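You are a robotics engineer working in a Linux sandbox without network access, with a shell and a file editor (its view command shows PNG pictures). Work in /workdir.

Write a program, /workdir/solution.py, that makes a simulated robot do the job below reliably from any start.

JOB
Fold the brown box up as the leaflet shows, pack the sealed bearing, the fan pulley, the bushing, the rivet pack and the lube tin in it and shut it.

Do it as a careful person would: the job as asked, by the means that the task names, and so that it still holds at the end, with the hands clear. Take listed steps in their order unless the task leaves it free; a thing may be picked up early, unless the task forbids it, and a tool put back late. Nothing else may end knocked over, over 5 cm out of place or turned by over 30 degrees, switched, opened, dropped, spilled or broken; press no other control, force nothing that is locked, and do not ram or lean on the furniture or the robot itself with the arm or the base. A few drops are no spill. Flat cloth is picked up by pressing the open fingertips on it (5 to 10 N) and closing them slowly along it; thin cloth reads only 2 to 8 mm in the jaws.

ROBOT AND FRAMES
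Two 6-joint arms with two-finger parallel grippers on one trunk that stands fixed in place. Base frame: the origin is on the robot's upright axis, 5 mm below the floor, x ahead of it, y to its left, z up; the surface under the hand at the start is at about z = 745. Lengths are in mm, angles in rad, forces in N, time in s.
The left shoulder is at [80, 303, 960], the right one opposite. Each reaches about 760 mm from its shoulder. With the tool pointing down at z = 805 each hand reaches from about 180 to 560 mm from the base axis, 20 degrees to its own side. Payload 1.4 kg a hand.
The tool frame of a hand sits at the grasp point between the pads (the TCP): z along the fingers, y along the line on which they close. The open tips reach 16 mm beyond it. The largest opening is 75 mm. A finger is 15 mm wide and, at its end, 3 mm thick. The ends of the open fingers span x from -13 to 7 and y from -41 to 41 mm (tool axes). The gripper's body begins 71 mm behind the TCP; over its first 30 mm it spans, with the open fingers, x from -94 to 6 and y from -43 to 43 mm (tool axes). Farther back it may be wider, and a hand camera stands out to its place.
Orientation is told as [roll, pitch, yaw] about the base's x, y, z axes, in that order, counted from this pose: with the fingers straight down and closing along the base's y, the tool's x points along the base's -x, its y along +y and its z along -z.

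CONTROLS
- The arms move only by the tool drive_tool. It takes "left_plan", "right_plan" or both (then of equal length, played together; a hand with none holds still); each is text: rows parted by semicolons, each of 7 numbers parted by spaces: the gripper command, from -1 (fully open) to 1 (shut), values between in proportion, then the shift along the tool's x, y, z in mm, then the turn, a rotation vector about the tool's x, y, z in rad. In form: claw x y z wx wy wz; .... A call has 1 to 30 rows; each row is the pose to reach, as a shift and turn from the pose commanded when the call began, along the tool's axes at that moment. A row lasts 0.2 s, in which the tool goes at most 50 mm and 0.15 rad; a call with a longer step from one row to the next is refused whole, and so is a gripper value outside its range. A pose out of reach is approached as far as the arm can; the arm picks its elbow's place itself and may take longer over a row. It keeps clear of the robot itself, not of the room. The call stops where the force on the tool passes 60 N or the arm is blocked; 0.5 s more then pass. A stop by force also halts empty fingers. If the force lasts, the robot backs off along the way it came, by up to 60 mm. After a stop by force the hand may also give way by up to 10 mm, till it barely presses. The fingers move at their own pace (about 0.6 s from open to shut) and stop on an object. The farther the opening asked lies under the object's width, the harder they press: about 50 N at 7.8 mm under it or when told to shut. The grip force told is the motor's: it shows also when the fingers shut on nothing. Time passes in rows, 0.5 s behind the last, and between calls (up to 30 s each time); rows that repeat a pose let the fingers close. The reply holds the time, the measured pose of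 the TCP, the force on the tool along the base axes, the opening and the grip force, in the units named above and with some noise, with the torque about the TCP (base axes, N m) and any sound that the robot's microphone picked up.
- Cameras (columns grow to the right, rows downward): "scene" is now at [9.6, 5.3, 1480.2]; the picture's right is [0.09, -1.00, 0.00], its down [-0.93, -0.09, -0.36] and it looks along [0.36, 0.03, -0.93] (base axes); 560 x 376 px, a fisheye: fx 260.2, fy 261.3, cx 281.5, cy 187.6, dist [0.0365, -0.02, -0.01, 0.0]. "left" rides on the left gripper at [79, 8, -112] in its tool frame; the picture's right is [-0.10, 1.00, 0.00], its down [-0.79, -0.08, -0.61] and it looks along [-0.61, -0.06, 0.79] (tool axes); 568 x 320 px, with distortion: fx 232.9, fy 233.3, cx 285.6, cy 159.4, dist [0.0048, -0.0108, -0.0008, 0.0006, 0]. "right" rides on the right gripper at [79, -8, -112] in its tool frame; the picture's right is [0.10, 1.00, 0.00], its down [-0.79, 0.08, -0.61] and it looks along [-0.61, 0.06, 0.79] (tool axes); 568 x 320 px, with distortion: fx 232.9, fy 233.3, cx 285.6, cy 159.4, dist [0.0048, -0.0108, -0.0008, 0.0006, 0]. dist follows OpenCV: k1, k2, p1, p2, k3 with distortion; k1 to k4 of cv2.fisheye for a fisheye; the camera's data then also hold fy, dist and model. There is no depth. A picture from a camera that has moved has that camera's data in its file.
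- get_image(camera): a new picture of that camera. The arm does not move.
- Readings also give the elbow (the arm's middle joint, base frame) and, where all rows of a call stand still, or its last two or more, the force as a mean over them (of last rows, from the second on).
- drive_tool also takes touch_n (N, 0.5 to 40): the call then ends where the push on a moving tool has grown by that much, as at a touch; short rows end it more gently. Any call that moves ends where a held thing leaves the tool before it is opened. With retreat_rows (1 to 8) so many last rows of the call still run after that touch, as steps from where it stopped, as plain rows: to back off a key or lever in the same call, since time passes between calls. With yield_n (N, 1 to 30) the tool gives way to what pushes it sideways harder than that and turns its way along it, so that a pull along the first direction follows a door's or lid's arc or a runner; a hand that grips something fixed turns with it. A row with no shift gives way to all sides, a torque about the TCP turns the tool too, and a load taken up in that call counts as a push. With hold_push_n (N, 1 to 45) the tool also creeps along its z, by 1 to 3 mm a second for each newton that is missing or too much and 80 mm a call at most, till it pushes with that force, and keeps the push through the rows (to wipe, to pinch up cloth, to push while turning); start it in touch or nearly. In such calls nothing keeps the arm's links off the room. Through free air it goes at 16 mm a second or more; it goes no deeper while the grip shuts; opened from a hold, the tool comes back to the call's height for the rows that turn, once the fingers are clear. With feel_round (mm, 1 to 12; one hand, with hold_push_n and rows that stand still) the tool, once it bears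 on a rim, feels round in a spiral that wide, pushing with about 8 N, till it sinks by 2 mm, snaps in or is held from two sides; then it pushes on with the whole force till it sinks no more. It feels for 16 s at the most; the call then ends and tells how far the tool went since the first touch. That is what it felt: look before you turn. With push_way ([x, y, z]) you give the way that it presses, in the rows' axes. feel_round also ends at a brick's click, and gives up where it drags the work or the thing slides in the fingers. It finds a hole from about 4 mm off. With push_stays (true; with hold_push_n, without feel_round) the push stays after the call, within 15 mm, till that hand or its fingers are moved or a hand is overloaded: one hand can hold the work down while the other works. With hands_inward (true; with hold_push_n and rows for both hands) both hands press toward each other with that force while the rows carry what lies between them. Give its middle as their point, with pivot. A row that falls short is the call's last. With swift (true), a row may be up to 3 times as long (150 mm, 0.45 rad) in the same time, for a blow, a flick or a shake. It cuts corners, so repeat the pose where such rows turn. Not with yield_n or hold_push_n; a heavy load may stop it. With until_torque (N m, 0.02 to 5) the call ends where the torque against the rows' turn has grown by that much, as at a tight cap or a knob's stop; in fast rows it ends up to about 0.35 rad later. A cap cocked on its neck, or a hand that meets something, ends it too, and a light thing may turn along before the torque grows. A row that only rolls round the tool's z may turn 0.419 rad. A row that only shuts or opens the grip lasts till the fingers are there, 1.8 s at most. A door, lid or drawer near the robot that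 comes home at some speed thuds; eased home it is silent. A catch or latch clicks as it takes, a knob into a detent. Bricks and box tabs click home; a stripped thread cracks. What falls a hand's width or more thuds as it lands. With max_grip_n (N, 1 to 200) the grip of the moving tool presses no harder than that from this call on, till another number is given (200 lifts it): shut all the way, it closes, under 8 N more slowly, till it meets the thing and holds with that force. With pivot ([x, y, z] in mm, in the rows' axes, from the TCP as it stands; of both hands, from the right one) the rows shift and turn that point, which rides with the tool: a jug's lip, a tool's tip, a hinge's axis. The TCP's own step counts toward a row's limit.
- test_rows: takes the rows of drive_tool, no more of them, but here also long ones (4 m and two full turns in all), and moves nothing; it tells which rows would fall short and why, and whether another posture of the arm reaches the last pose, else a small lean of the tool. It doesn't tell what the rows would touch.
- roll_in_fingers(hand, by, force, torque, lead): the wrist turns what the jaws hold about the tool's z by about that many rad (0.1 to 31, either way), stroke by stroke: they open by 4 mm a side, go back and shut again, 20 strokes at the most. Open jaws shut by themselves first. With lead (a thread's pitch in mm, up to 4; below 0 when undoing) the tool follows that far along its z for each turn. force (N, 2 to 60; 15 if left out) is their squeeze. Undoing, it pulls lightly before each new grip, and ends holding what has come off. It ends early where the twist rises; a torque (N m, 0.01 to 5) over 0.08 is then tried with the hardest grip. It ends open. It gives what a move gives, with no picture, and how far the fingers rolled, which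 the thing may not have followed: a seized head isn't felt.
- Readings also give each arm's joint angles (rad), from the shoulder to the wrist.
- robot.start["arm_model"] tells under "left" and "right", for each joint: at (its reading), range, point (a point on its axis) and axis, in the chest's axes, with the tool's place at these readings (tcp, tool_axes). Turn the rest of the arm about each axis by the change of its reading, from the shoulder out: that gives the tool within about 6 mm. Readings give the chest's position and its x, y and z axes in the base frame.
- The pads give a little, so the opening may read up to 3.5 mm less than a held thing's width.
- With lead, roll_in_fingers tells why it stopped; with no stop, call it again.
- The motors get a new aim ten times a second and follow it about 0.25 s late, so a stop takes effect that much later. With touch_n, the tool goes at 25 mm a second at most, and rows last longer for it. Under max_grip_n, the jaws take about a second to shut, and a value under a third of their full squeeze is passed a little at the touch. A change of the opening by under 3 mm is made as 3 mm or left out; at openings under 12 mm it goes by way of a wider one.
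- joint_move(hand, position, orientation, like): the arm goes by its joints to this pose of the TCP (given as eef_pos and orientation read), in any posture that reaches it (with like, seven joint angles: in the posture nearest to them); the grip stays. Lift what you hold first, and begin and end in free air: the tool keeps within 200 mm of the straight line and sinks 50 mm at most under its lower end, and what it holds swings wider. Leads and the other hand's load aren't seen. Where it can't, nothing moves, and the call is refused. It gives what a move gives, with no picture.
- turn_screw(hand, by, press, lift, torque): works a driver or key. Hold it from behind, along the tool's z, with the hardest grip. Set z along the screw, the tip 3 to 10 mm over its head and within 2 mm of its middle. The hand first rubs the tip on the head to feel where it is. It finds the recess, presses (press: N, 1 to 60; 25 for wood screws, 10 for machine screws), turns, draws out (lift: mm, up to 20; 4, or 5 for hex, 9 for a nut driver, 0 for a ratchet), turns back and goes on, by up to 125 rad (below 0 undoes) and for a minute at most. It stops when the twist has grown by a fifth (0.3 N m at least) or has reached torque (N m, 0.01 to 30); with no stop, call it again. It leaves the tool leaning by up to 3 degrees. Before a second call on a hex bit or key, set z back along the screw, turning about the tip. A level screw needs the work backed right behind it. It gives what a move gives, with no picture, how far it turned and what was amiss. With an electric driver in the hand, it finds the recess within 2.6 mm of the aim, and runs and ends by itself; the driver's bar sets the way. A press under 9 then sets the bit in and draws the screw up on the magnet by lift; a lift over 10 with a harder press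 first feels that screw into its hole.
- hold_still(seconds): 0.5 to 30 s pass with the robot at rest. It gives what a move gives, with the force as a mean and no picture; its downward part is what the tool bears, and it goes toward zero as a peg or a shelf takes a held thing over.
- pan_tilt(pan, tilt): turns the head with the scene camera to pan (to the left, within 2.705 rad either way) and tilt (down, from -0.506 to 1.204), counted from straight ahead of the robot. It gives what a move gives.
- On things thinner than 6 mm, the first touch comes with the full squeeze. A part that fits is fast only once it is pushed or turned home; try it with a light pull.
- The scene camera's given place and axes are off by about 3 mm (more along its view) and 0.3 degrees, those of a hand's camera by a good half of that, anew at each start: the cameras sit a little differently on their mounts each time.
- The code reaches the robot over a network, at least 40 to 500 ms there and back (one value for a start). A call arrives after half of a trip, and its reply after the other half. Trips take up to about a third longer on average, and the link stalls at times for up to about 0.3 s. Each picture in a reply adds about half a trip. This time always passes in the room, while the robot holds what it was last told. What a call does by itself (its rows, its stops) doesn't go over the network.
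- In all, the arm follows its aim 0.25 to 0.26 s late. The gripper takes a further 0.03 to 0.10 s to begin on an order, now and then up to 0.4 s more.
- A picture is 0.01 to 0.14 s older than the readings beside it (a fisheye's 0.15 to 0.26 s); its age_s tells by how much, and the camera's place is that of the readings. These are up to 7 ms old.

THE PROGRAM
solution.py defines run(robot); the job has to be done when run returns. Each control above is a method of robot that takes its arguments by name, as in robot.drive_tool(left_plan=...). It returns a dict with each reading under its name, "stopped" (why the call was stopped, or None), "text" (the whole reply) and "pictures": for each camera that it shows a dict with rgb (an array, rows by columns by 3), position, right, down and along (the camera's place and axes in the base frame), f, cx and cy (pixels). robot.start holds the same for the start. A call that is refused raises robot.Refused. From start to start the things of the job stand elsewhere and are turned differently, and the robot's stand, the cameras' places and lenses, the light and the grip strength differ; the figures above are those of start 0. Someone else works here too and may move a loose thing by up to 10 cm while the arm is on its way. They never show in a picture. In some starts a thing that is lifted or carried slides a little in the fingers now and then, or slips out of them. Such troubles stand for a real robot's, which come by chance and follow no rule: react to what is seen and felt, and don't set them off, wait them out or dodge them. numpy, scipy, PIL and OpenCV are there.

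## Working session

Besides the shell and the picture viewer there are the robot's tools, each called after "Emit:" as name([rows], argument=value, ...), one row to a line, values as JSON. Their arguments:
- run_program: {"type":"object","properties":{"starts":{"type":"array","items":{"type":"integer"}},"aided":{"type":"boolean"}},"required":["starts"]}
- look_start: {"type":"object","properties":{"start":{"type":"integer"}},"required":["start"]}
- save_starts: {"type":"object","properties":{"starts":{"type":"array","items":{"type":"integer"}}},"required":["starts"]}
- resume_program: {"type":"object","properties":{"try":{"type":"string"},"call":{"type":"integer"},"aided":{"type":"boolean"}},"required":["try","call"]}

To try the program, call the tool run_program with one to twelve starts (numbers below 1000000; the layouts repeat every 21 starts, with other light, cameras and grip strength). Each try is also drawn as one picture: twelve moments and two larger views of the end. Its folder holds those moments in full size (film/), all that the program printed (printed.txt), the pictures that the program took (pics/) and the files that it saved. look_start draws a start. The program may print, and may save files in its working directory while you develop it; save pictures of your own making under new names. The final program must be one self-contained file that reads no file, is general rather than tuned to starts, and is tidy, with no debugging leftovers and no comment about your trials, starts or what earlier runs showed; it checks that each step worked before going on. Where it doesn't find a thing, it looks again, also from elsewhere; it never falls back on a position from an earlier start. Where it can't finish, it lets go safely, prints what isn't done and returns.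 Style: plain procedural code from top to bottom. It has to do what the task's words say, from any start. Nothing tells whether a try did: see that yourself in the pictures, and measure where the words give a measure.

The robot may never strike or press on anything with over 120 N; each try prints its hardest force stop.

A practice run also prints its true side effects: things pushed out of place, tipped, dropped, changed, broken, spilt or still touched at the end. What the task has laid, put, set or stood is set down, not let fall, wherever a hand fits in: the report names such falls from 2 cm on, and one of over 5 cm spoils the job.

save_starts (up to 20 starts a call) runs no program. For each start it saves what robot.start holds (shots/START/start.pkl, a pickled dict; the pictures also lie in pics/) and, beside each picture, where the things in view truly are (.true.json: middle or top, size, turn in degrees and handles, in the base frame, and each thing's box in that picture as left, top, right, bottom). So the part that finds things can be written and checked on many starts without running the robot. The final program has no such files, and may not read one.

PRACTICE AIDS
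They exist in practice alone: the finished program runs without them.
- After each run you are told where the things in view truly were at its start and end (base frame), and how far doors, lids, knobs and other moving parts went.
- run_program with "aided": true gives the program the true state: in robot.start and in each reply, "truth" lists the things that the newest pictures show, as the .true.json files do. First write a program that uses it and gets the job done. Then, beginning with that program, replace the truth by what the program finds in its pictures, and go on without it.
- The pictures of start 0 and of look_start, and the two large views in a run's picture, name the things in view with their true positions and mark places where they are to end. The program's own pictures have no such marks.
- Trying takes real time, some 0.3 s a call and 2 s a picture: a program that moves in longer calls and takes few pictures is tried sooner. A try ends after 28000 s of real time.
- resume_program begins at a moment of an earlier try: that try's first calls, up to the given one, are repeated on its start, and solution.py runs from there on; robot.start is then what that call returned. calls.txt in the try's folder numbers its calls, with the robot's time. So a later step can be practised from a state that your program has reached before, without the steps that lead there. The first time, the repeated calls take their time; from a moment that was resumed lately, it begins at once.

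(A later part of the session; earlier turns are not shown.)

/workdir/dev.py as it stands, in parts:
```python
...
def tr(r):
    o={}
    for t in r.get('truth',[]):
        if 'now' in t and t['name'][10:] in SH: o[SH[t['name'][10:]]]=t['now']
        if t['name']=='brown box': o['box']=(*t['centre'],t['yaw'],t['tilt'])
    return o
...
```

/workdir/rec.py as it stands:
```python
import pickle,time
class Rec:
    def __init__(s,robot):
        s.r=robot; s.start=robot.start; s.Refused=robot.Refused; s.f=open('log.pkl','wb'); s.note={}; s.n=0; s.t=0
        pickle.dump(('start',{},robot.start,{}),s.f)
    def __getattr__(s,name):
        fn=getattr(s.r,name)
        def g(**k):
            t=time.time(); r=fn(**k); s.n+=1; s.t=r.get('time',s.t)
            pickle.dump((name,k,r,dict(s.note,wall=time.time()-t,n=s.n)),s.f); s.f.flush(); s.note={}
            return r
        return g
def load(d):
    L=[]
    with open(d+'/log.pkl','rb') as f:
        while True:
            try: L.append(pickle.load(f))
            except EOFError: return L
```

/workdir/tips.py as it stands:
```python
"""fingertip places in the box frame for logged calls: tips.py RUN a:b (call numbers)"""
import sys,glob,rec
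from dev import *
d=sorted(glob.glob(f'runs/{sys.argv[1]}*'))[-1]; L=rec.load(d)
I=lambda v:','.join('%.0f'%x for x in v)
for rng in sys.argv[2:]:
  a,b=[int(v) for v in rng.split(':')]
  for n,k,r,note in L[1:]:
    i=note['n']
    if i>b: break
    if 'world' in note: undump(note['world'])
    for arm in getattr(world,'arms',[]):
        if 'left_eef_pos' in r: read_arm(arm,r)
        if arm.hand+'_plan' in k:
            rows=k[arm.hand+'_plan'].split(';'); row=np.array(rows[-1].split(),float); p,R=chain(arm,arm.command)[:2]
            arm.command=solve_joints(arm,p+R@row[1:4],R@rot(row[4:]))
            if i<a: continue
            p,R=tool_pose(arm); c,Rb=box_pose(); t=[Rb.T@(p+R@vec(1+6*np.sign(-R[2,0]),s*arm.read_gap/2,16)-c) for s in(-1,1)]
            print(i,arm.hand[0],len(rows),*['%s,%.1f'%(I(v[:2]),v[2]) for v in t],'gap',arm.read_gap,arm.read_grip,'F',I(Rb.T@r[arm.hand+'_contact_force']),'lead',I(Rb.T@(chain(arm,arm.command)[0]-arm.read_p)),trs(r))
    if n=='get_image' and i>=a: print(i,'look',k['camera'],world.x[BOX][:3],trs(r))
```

```bash
cd /workdir; for s in 47 44 51; do echo == $s; sed -n "/^## [0-9]* shut the lid/,\$p" runs/069_start$s/log.txt | cut -c1-150 | head -48; done
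```

```text
== 47
## 734 shut the lid t1905
plan shut [0. -1. 0.3] [0. -1. -0.4]
L743 0.88 B85(91) Lid68(62) err-3,-5,0,0
 on tip -3,-112,99 F 2,2,-1 B=91 Lid=70
L748 0.94 Lid75(70)
 f tip -3,-109,98 F 3,3,0 
 b tip -3,104,49 F -5,5,2 
 f tip -1,-82,80 F -1,-7,4 Fl=115 Lid=73 box=(425,-109,742,-20,0)
 b tip -6,91,49 F -4,13,8 
 f tip 5,-63,64 F 2,-3,2 Fl=136 Lid=60 box=(422,-132,742,-18,0)
 b tip -4,69,46 F -5,11,5 
 f tip 5,-58,76 F -5,-5,23 B=81 Fl=140 Lbe=89
 b tip -3,77,46 F 1,1,1 
 f tip 11,-90,110 F 0,1,0 B=89 Fl=124 Lid=47 box=(418,-152,742,-19,0)
 b tip -5,78,45 F 0,0,0 
L766 0.92 B38(46) Lid46(39) Fl55(82) @418,-156,-19
## 766 shut the lid t1985
plan shut [0. -1. 0.2] [0. -1. -0.4]
L775 0.77 B85(88) Lid73(68)
 on tip -3,-111,98 F 3,2,1 Fl=82 Lid=70 Rw=92
L780 0.76 Lid70 @412,-154,-20
 f tip 6,-107,97 F 2,2,0 
 b tip -2,101,50 F -5,5,2 
 f tip 5,-56,83 F 1,-4,5 Fl=139 Lid=50 box=(406,-185,742,-12,0)
 b tip -14,65,49 F -4,10,6 
 f tip 8,-61,62 F 1,-3,4 Lid=60
 b tip -13,65,49 F -6,9,4 
 f tip 7,-56,75 F -4,-3,24 B=81 Fl=146
 b tip -9,75,42 F -4,3,2 
 f tip 9,-91,106 F 1,1,0 B=90 Fl=135 Lid=42 box=(399,-213,742,-14,0)
 b tip -8,75,43 F 1,-1,0 
L798 0.86 B32(46) Lid55(39) Fl60(87) @398,-217,-14
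## 798 shut the lid t2065
plan shut [0. -1. 0.2] [0. -1. -0.4]
POOR 0.70
L807 0.92 Lbe88 B82(88) Lid74(68) Fl97(87)
 on tip -3,-110,100 F 1,0,2 Fl=87 Lid=70
L812 0.85 Lid78(69)
 f tip -6,-107,100 F 2,0,1 
 b tip -3,104,50 F -6,8,2 
 f tip 1,-58,84 F 1,-5,5 Fl=139 Lid=50 box=(388,-252,742,-6,0)
 b tip -19,63,46 F -4,11,3 
 f tip 3,-63,61 F 0,-4,5 Lid=61
 b tip -20,63,44 F -5,10,3 
 f tip -1,-61,73 F -3,-5,28 B=82 Fl=146
 b tip -18,73,35 F -3,2,0 
 f tip 6,-90,105 F 0,1,-1 B=89 Fl=135 Lid=42 box=(386,-280,742,-6,0)
 b tip -11,68,38 F 1,-1,-1 
== 44
## 1477 shut the lid t3578
plan shut [0. -1. 0.3] [0. -1. -0.4]
L1482 0.87 err4,-4,1,0
L1486 0.85 B85(91) Lid48(42) Lw61(76) @426,-107,-21
 on tip -4,-122,102 F 2,0,2 B=91 Fl=114 Lbe=102 Lid=42 Lw=75 box=(420,-116,748,-20,0)
L1491 0.78 B85(68) Lid0(27) @425,-116,-20 err5,0,1,0
 f tip -5,-101,99 F -2,-3,0 Fl=64 Lbe=91 Lid=24
 b tip -1,101,49 F -4,4,1 
 f tip 8,-39,90 F 0,-2,1 B=88 Fl=47 Lid=16 box=(410,-154,748,-12,0)
 b tip -13,63,50 F -7,7,5 
 f tip 2,-46,64 F 0,1,0 Fl=51 Lid=19 box=(403,-168,748,-12,0)
 b tip -13,47,42 F -2,3,1 
 f tip -12,-121,39 F -1,-3,1 B=65 Lid=36
 b tip -13,77,38 F 1,0,-1 
 f tip 1,-107,106 F 1,-1,-1 B=68 Fl=64 Lid=30
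 b tip -12,78,39 F -3,1,0 
L1509 0.77 B24(44) Lid46 Fl14(64) @412,-173,-13 err8,-5,1,-1
## 1509 shut the lid t3656
plan shut [0. -1. 0.2] [0. -1. -0.4]
L1514 0.84 Lid46(20) err4,-4,1,0
POOR 0.67
L1519 0.77 Lbe80(96) B86(91) Lid51(42) Fl49(64) Lw65(75) @425,-184,-10 err12,0,1,3
 on tip -3,-120,109 F 0,-1,3 B=91 Fl=116 Lbe=96 Lid=42 box=(413,-196,748,-12,0)
L1524 0.89 Lbe80(91) B86 Lid39 Fl49(106) @419,-196,-11 err6,0,1,1
 f tip 6,-97,100 F -2,-1,-1 Fl=67 Lbe=91 Lid=23
 b tip 0,99,50 F -4,6,2 
 f tip 0,-45,83 F 0,-2,3 B=86 Lid=18 Rw=86 box=(400,-244,748,-3,0)
 b tip -19,52,47 F -4,8,3 
 f tip -5,-50,57 F 1,0,2 B=88
 b tip -19,50,46 F -3,7,2 
 f tip -16,-117,38 F -3,-2,0 B=75 Lid=26
 b tip -11,76,40 F 3,-1,1 
 f tip 0,-105,106 F 0,0,-2 Fl=64
 b tip -8,74,41 F 2,-4,0 
L1542 0.81 B23(44) Lid44(21) Fl14(64) @408,-250,-4 err8,-6,1,-1
## 1542 shut the lid t3741
slide [425. -100. -23.]
choose slide the box r [2.0,0.0,-1.0,0.2] 0.99
L1552 0.79 @417,-117,-22
plan shut [0. -1. 0.3] [0. -1. -0.4]
L1557 0.78 err3,-6,1,0
L1562 0.84 B85(91) Lid49(42) Rw94(86) @420,-125,-20 err7,-5,1,0
 on tip 0,-121,105 F 2,-2,4 B=91 Fl=114 I=101 Lbe=99 Lid=42 T=78 box=(414,-134,748,-18,0)
L1567 0.78 B85(67) Lid1(27) @418,-134,-18 err4,0,1,0
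 f tip -6,-101,97 F 0,0,1 Fl=67 Lbe=91 Lid=24
 b tip 2,100,49 F -4,5,1 
 f tip 7,-43,88 F 0,-3,1 B=87 Fl=50 Lid=17 box=(404,-178,748,-8,0)
 b tip -13,56,48 F -4,7,4 
== 51
## 789 shut the lid t1904
plan shut [0. -1. 0.5] [-20. -1. -0.4]
L798 0.84 B85(91) Lid65(62) @446,-107,-23 err0,0,0,-2
 on tip -5,-110,97 F 2,1,1 B=91 Lid=70 box=(446,-107,748,-21,0)
L803 0.87 Lid75(70)
 f tip -11,-107,97 F 1,1,-2 Lid=68 box=(441,-120,748,-20,0)
 b tip 0,94,48 F -5,3,1 
CUT row 10 (row 10: the arm would meet the other arm; short by 17.0 mm and 0.052 rad)
 f tip -1,-84,80 F 0,-8,4 Fl=121 box=(440,-130,748,-16,0)
 b tip -6,84,46 F -5,10,2 
 f tip -1,-87,42 F 0,-9,3 Lbe=90 Lid=83
 b tip -8,85,45 F -1,11,8 
 f tip -4,-89,44 F -1,-1,11 B=88 Fl=85 Lid=95 box=(440,-122,748,-16,0)
 b tip -34,95,28 F 0,1,1 
 f tip 0,-101,99 F 0,0,-2 
 b tip -28,93,34 F -3,1,0 
L824 0.96 B89 Lid92(95) Fl55(85) @444,-115,-16 err4,8,0,0
## 824 end t1980
```

```bash
cd /workdir && cat mont.py; ls runs/069_start47/pics | tail -70 | grep png | tr '\n' ' '; sed -n '748,762p' runs/069_start47/calls.txt | cut -c1-80; python - <<'EOF'
import rec
from dev import *
L=rec.load('runs/069_start47')
for n,k,r,note in L[1:]:
    if 748<=note['n']<=761: print(note['n'],n,{k:v for k,v in tr(r).items() if k in('B','Lid','Fl','Lw','Rw','box','Lbe','Rbe','F')})
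EOF
```

```text
import sys,cv2,glob,numpy as np
d=sys.argv[1]
if not d.startswith('runs'): d=sorted(glob.glob(f'runs/{d}*'))[-1]
sel=sys.argv[2:]; fs=sorted(glob.glob(d+'/pics/*.png'),key=lambda f:int(f.split('/')[-1].split('_')[0]))
if sel and ':' in sel[0]:
    a=[int(v) if v else None for v in sel[0].split(':')]
    fs=[f for f in fs if len(sel)<2 or sel[1] in f.split('/')[-1]][slice(*a)]
elif sel: fs=[f for f in fs if str(int(f.split('/')[-1].split('_')[0])) in sel]
ims=[]
for f in fs:
    im=cv2.imread(f)
    im=cv2.resize(im[70:250,120:440],(568,320),interpolation=cv2.INTER_CUBIC) if 'scene' in f else im[::-1,::-1].copy()
    cv2.putText(im,f.split('/')[-1][:-4],(4,16),0,.5,(0,255,255),1); ims.append(im)
n=3 if len(ims)>4 else 2
while len(ims)%n: ims.append(ims[0]*0)
cv2.imwrite('v/a.png',np.vstack([np.hstack(ims[i:i+n]) for i in range(0,len(ims),n)]))
808_scene.png 809_left.png 813_scene.png 814_right.png 816_right.png 818_right.png 820_right.png 822_right.png 825_right.png 830_scene.png 831_left.png 832_right.png 836_scene.png 837_left.png 840_scene.png 841_left.png 845_scene.png 846_right.png 848_right.png 850_right.png 852_right.png 854_right.png 857_right.png 862_scene.png 863_left.png 864_right.png 865_scene.png 866_left.png 867_right.png 868_scene.png 869_left.png 870_right.png 871_scene.png 872_left.png 873_right.png 748 1944.7 s get_image
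749 1947.2 s drive_tool
750 1947.7 s get_image
751 1951.0 s drive_tool
752 1951.6 s get_image
753 1953.9 s drive_tool
754 1954.4 s get_image
755 1957.8 s drive_tool
756 1958.3 s get_image
757 1967.6 s hold_still
758 1970.6 s drive_tool
759 1971.1 s get_image
760 1976.1 s drive_tool
761 1979.9 s drive_tool
762 1982.1 s drive_tool
748 get_image {'box': (429.0, -98.0, 742.0, -22.0, 0), 'Fl': 56.3, 'B': 90.5, 'Lbe': 92.3, 'Lid': 70.0, 'Lw': 92.0}
749 drive_tool {'box': (429.0, -98.0, 742.0, -22.0, 0), 'B': 90.6, 'Fl': 56.3, 'Lbe': 92.3, 'Lid': 69.8, 'Lw': 92.0}
750 get_image {'box': (429.0, -98.0, 742.0, -22.0, 0), 'Fl': 56.3, 'B': 90.6, 'Lbe': 92.3, 'Lid': 69.7, 'Lw': 92.0}
751 drive_tool {'box': (425.0, -109.0, 742.0, -20.0, 0), 'B': 90.6, 'Fl': 115.2, 'Lid': 72.8, 'Lbe': 92.2, 'Lw': 92.0}
752 get_image {'box': (425.0, -109.0, 742.0, -20.0, 0), 'B': 90.6, 'Fl': 115.5, 'Lid': 72.8, 'Lbe': 92.2, 'F': 89.5, 'Lw': 92.0}
753 drive_tool {'box': (422.0, -132.0, 742.0, -18.0, 0), 'B': 90.6, 'Lid': 59.6, 'Fl': 135.8, 'Lbe': 92.2, 'Lw': 92.0, 'F': 89.5}
754 get_image {'box': (422.0, -132.0, 742.0, -18.0, 0), 'B': 90.6, 'Lid': 59.7, 'Fl': 136.0, 'Lbe': 92.2, 'Lw': 92.0, 'F': 89.5}
755 drive_tool {'box': (422.0, -132.0, 742.0, -18.0, 0), 'B': 81.2, 'Lid': 61.3, 'Fl': 139.9, 'Lbe': 89.1, 'Lw': 92.0, 'F': 89.5}
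756 get_image {'box': (422.0, -132.0, 742.0, -18.0, 0), 'B': 81.1, 'Lid': 61.3, 'Fl': 139.9, 'Lbe': 89.1, 'Lw': 92.0}
757 hold_still {'box': (422.0, -132.0, 742.0, -18.0, 0), 'B': 81.0, 'Lid': 61.3, 'Fl': 139.9, 'Lbe': 89.1, 'Lw': 91.6}
758 drive_tool {'box': (418.0, -152.0, 742.0, -19.0, 0), 'Lid': 46.8, 'Fl': 123.7, 'B': 88.7, 'Lbe': 90.1, 'Lw': 91.6}
759 get_image {'box': (418.0, -152.0, 742.0, -19.0, 0), 'Lid': 46.9, 'Fl': 122.9, 'B': 89.0, 'Lbe': 90.1, 'Lw': 91.6}
760 drive_tool {'box': (418.0, -152.0, 742.0, -19.0, 0), 'Lid': 47.0, 'Fl': 122.8, 'Lw': 91.6, 'B': 89.1, 'Lbe': 90.1}
761 drive_tool {'box': (418.0, -152.0, 742.0, -19.0, 0), 'Lid': 47.1, 'Fl': 122.8, 'Lw': 91.6, 'B': 89.3, 'Lbe': 90.1}
```

```bash
cd /workdir; ls runs/069_start47/pics | grep png | awk -F_ '$1>770 && $1<800' | tr '\n' ' '; python mont.py 069_start47 782 784 786 788 790 793
```

```text
772_scene.png 773_left.png 776_scene.png 777_left.png 781_scene.png 782_right.png 784_right.png 786_right.png 788_right.png 790_right.png 793_right.png 798_scene.png 799_left.png 
```

View /workdir/v/a.png

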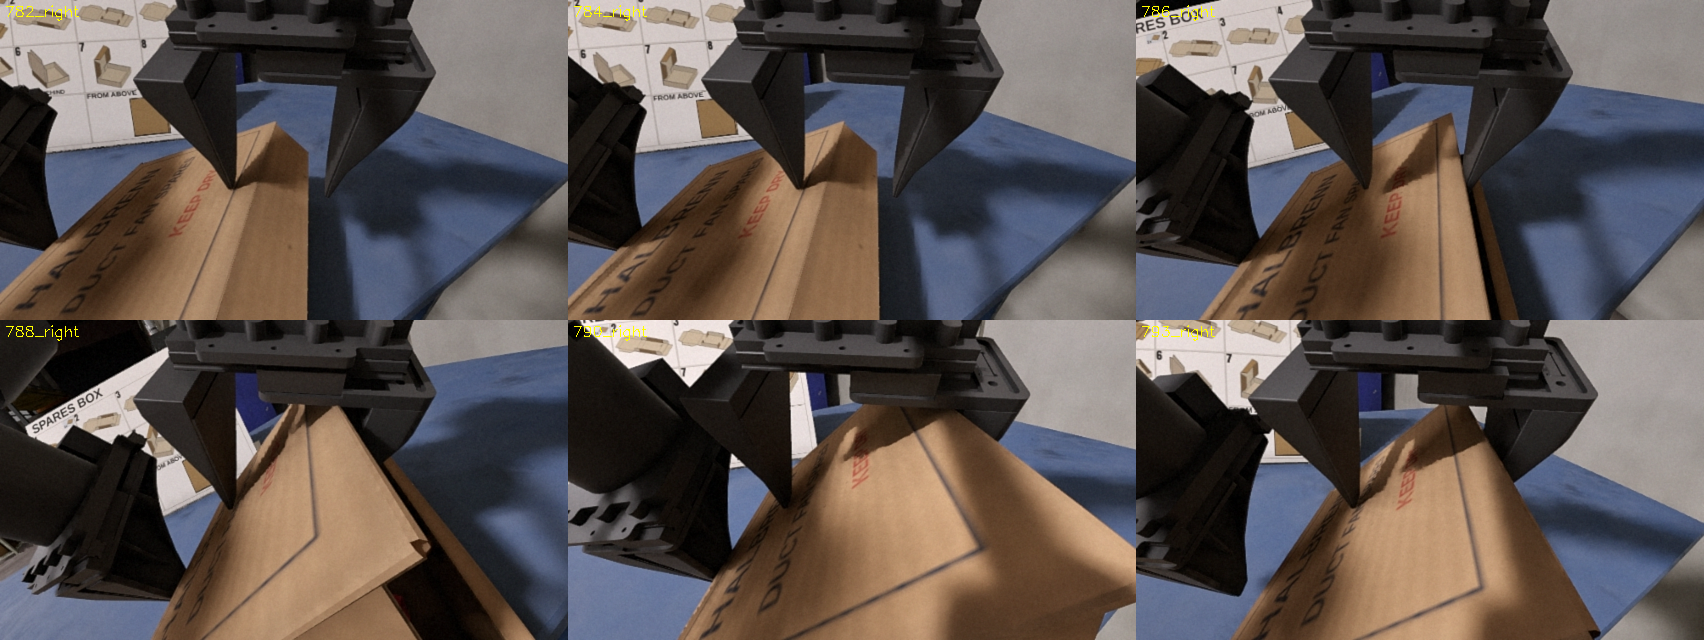

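```bash
cd /workdir && export OMP_NUM_THREADS=1; python tips.py 069_start47 744:756 | grep -v look | cut -c1-160; python tips.py 069_start51 800:814 | grep -v look| cut -c1-160;  for s in 52 55; do sed -n "/^## [0-9]* shut the lid/,\$p" runs/069_start$s/log.txt | cut -c1-110 | head -20; done
```

```text
744 r 19 4,-73,164.1 4,-16,154.8 gap 58.0 0.1 F -1,-4,-0 lead -2,-5,-5 B=91 F=90 Fl=56 Lbe=92 Lid=64 Ls=90 Lw=92 Rw=95 T=81 box=(429,-98,742,-22,0)
745 r 9 -4,-113,98.9 -5,-55,101.1 gap 58.0 0.0 F 2,2,-1 lead 2,1,4 Lid=70
746 l 18 -6,123,24.0 -6,123,24.0 gap 0.0 0.1 F 0,0,1 lead -3,-2,-15 Rbe=92
749 l 5 -6,102,25.0 -6,102,25.0 gap 0.0 0.1 F -5,5,2 lead -4,-19,-11 
749 r 5 -1,-109,98.3 -1,-51,101.4 gap 58.0 0.1 F 3,3,0 lead 1,-1,4 
751 l 10 -10,89,25.3 -10,89,25.3 gap 0.0 0.0 F -4,13,8 lead -19,-60,-17 Fl=115 Lid=73 box=(425,-109,742,-20,0)
751 r 10 -1,-82,79.7 -0,-24,91.0 gap 58.7 3.7 F -1,-7,4 lead 5,43,11 
753 l 5 -7,65,23.3 -7,65,23.3 gap 0.0 0.1 F -5,11,5 lead -14,-55,-9 Fl=136 Lid=60 box=(422,-132,742,-18,0)
753 r 5 5,-63,64.3 3,-11,90.3 gap 58.3 1.5 F 2,-3,2 lead 1,16,13 
755 l 10 -6,74,22.6 -6,74,22.6 gap 0.0 0.0 F 1,1,1 lead -6,-0,2 B=81 Fl=140 Lbe=89
755 r 10 5,-58,75.6 3,17,83.6 gap 75.2 0.7 F -5,-5,23 lead -29,-72,-57 
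800 r 9 -3,-119,96.9 -4,-61,99.0 gap 58.0 0.0 F 2,1,1 lead 3,2,6 B=91 F=90 Fl=49 Lbe=93 Lid=70 Ls=91 Lw=94 Rw=96 T=79 box=(446,-107,748,-21,0)
801 l 18 -5,109,20.8 -5,116,19.9 gap 7.2 0.1 F 0,-0,2 lead -2,0,-16 Rbe=94
804 l 6 -6,90,24.4 -6,90,24.4 gap 0.0 0.1 F -5,3,1 lead -3,-10,-12 Lid=68 box=(441,-120,748,-20,0)
804 r 6 -4,-109,97.1 -5,-51,99.9 gap 58.0 0.0 F 1,1,-2 lead 9,8,14 
806 l 10 -6,82,25.0 -6,82,25.0 gap 0.0 0.1 F -4,11,3 lead -24,-61,-17 Fl=120 box=(440,-130,748,-16,0)
806 r 10 -1,-84,80.5 -1,-26,91.1 gap 59.0 4.1 F -1,-9,5 lead -1,49,9 
809 l 5 -12,82,21.3 -12,82,21.3 gap 0.0 0.0 F -1,11,8 lead -11,-57,-9 Fl=120 Lbe=90 Lid=83
809 r 5 -1,-87,42.3 -1,-32,63.6 gap 59.0 4.2 F -0,-9,3 lead -4,38,21 
811 l 10 -40,93,5.1 -40,93,5.1 gap 0.0 0.1 F 0,1,1 lead 24,-5,9 B=88 Fl=85 Lid=95 box=(440,-122,748,-16,0)
811 r 10 -4,-89,44.0 -4,-15,42.4 gap 73.8 0.1 F -1,-1,11 lead -37,-54,-24 
814 l 10 -34,91,11.4 -34,91,11.4 gap 0.0 0.0 F -3,1,0 lead 31,-7,15 
814 r 10 0,-101,98.7 -0,-26,92.6 gap 74.9 0.0 F -0,-0,-2 lead 2,-6,21 
## 843 shut the lid t2235
plan shut [0. -1. 0.3] [0. -1. -0.4]
L848 0.89 @475,-166,-2
L852 0.92 B90 Lid65
 on tip -4,-109,100 F 0,0,2 B=91 Lid=69
L857 0.90 Lid68
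 f tip -5,-109,100 F -1,0,2 
 b tip -1,101,48 F -5,6,1 
 f tip -2,-64,81 F 0,-5,3 Fl=124
 b tip 0,99,48 F -3,15,7 
 f tip -2,-69,54 F 0,-4,2 Lbe=98 Lid=78
 b tip 0,99,48 F -2,16,7 
 f tip -5,-79,46 F 0,0,10 B=88 Fl=88 Lbe=92 Lid=91
 b tip -1,101,48 F -4,12,9 
 f tip 0,-109,109 F 0,0,-1 B=91 Lbe=96 box=(474,-169,749,-2,0)
 b tip -1,94,45 F -2,10,7 
L875 0.91 Lid93 Fl77(86)
## 875 end t2314
## 698 shut the lid t1608
plan shut [0. -1. 0.3] [-20. -1.6 -0.4]
L707 0.90 B82(90) Lid68(60) @421,-121,-22 err-2,-2,0,0
 on tip -4,-111,100 F 2,2,1 B=90 Lid=71 box=(423,-119,747,-22,0)
L712 0.82 Lid78(70)
 f tip 0,-108,100 F -3,-1,1 Lid=68 box=(418,-134,747,-19,0)
 b tip -5,93,46 F -4,2,1 
 f tip 1,-84,81 F 0,-7,5 Fl=120 Lid=70 box=(415,-142,747,-18,0)
 b tip -5,83,45 F -3,11,5 
 f tip 1,-90,51 F 0,-7,4 Lid=81
 b tip -6,80,45 F -3,10,5 
 f tip 0,-100,51 F -1,0,9 Fl=87 Lid=93 box=(413,-145,747,-18,0)
 b tip -3,82,47 F -1,1,-1 
 f tip 3,-106,110 F -1,0,-2 B=87 box=(411,-149,747,-17,0)
 b tip -6,83,43 F 1,0,0 
L730 0.93 B88 Lid92 Fl55(87) @413,-143,-17
## 730 end t1678
```

```bash
cd /workdir && ls && wc -l src/*.py
```

```text
__pycache__
brief.py
build.py
cal0.py
cal1.py
data.py
dev.py
dry.py
dry_a.txt
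dry_b.txt
ed.py
ev2.pkl
ev2.py
evparts.py
exp.py
exp_edge.py
exp_full.py
exp_lid.py
exp_shut.py
final.py
flat0.py
geo.py
kin.py
lg.py
mkparts.py
mkworlds.py
mont.py
old
parts.pkl
parts.py
pics
rec.py
relook.py
runs
shots
solution.py
src
start0
strokes.py
stub.py
sync.py
t1.py
t10.py
t2.py
t3.py
t4.py
t5.py
t6.py
t7.py
t8.py
t9.py
tab.py
tips.py
top.py
v
worlds
    77 src/a_base.py
   135 src/b_arm.py
   113 src/c_box.py
   171 src/d_room.py
   245 src/e_move.py
   273 src/f_see.py
   216 src/g_find.py
   224 src/g_look.py
   308 src/h_carry.py
   216 src/i_work.py
   490 src/j_fold.py
   104 src/k_run.py
  2572 total
```

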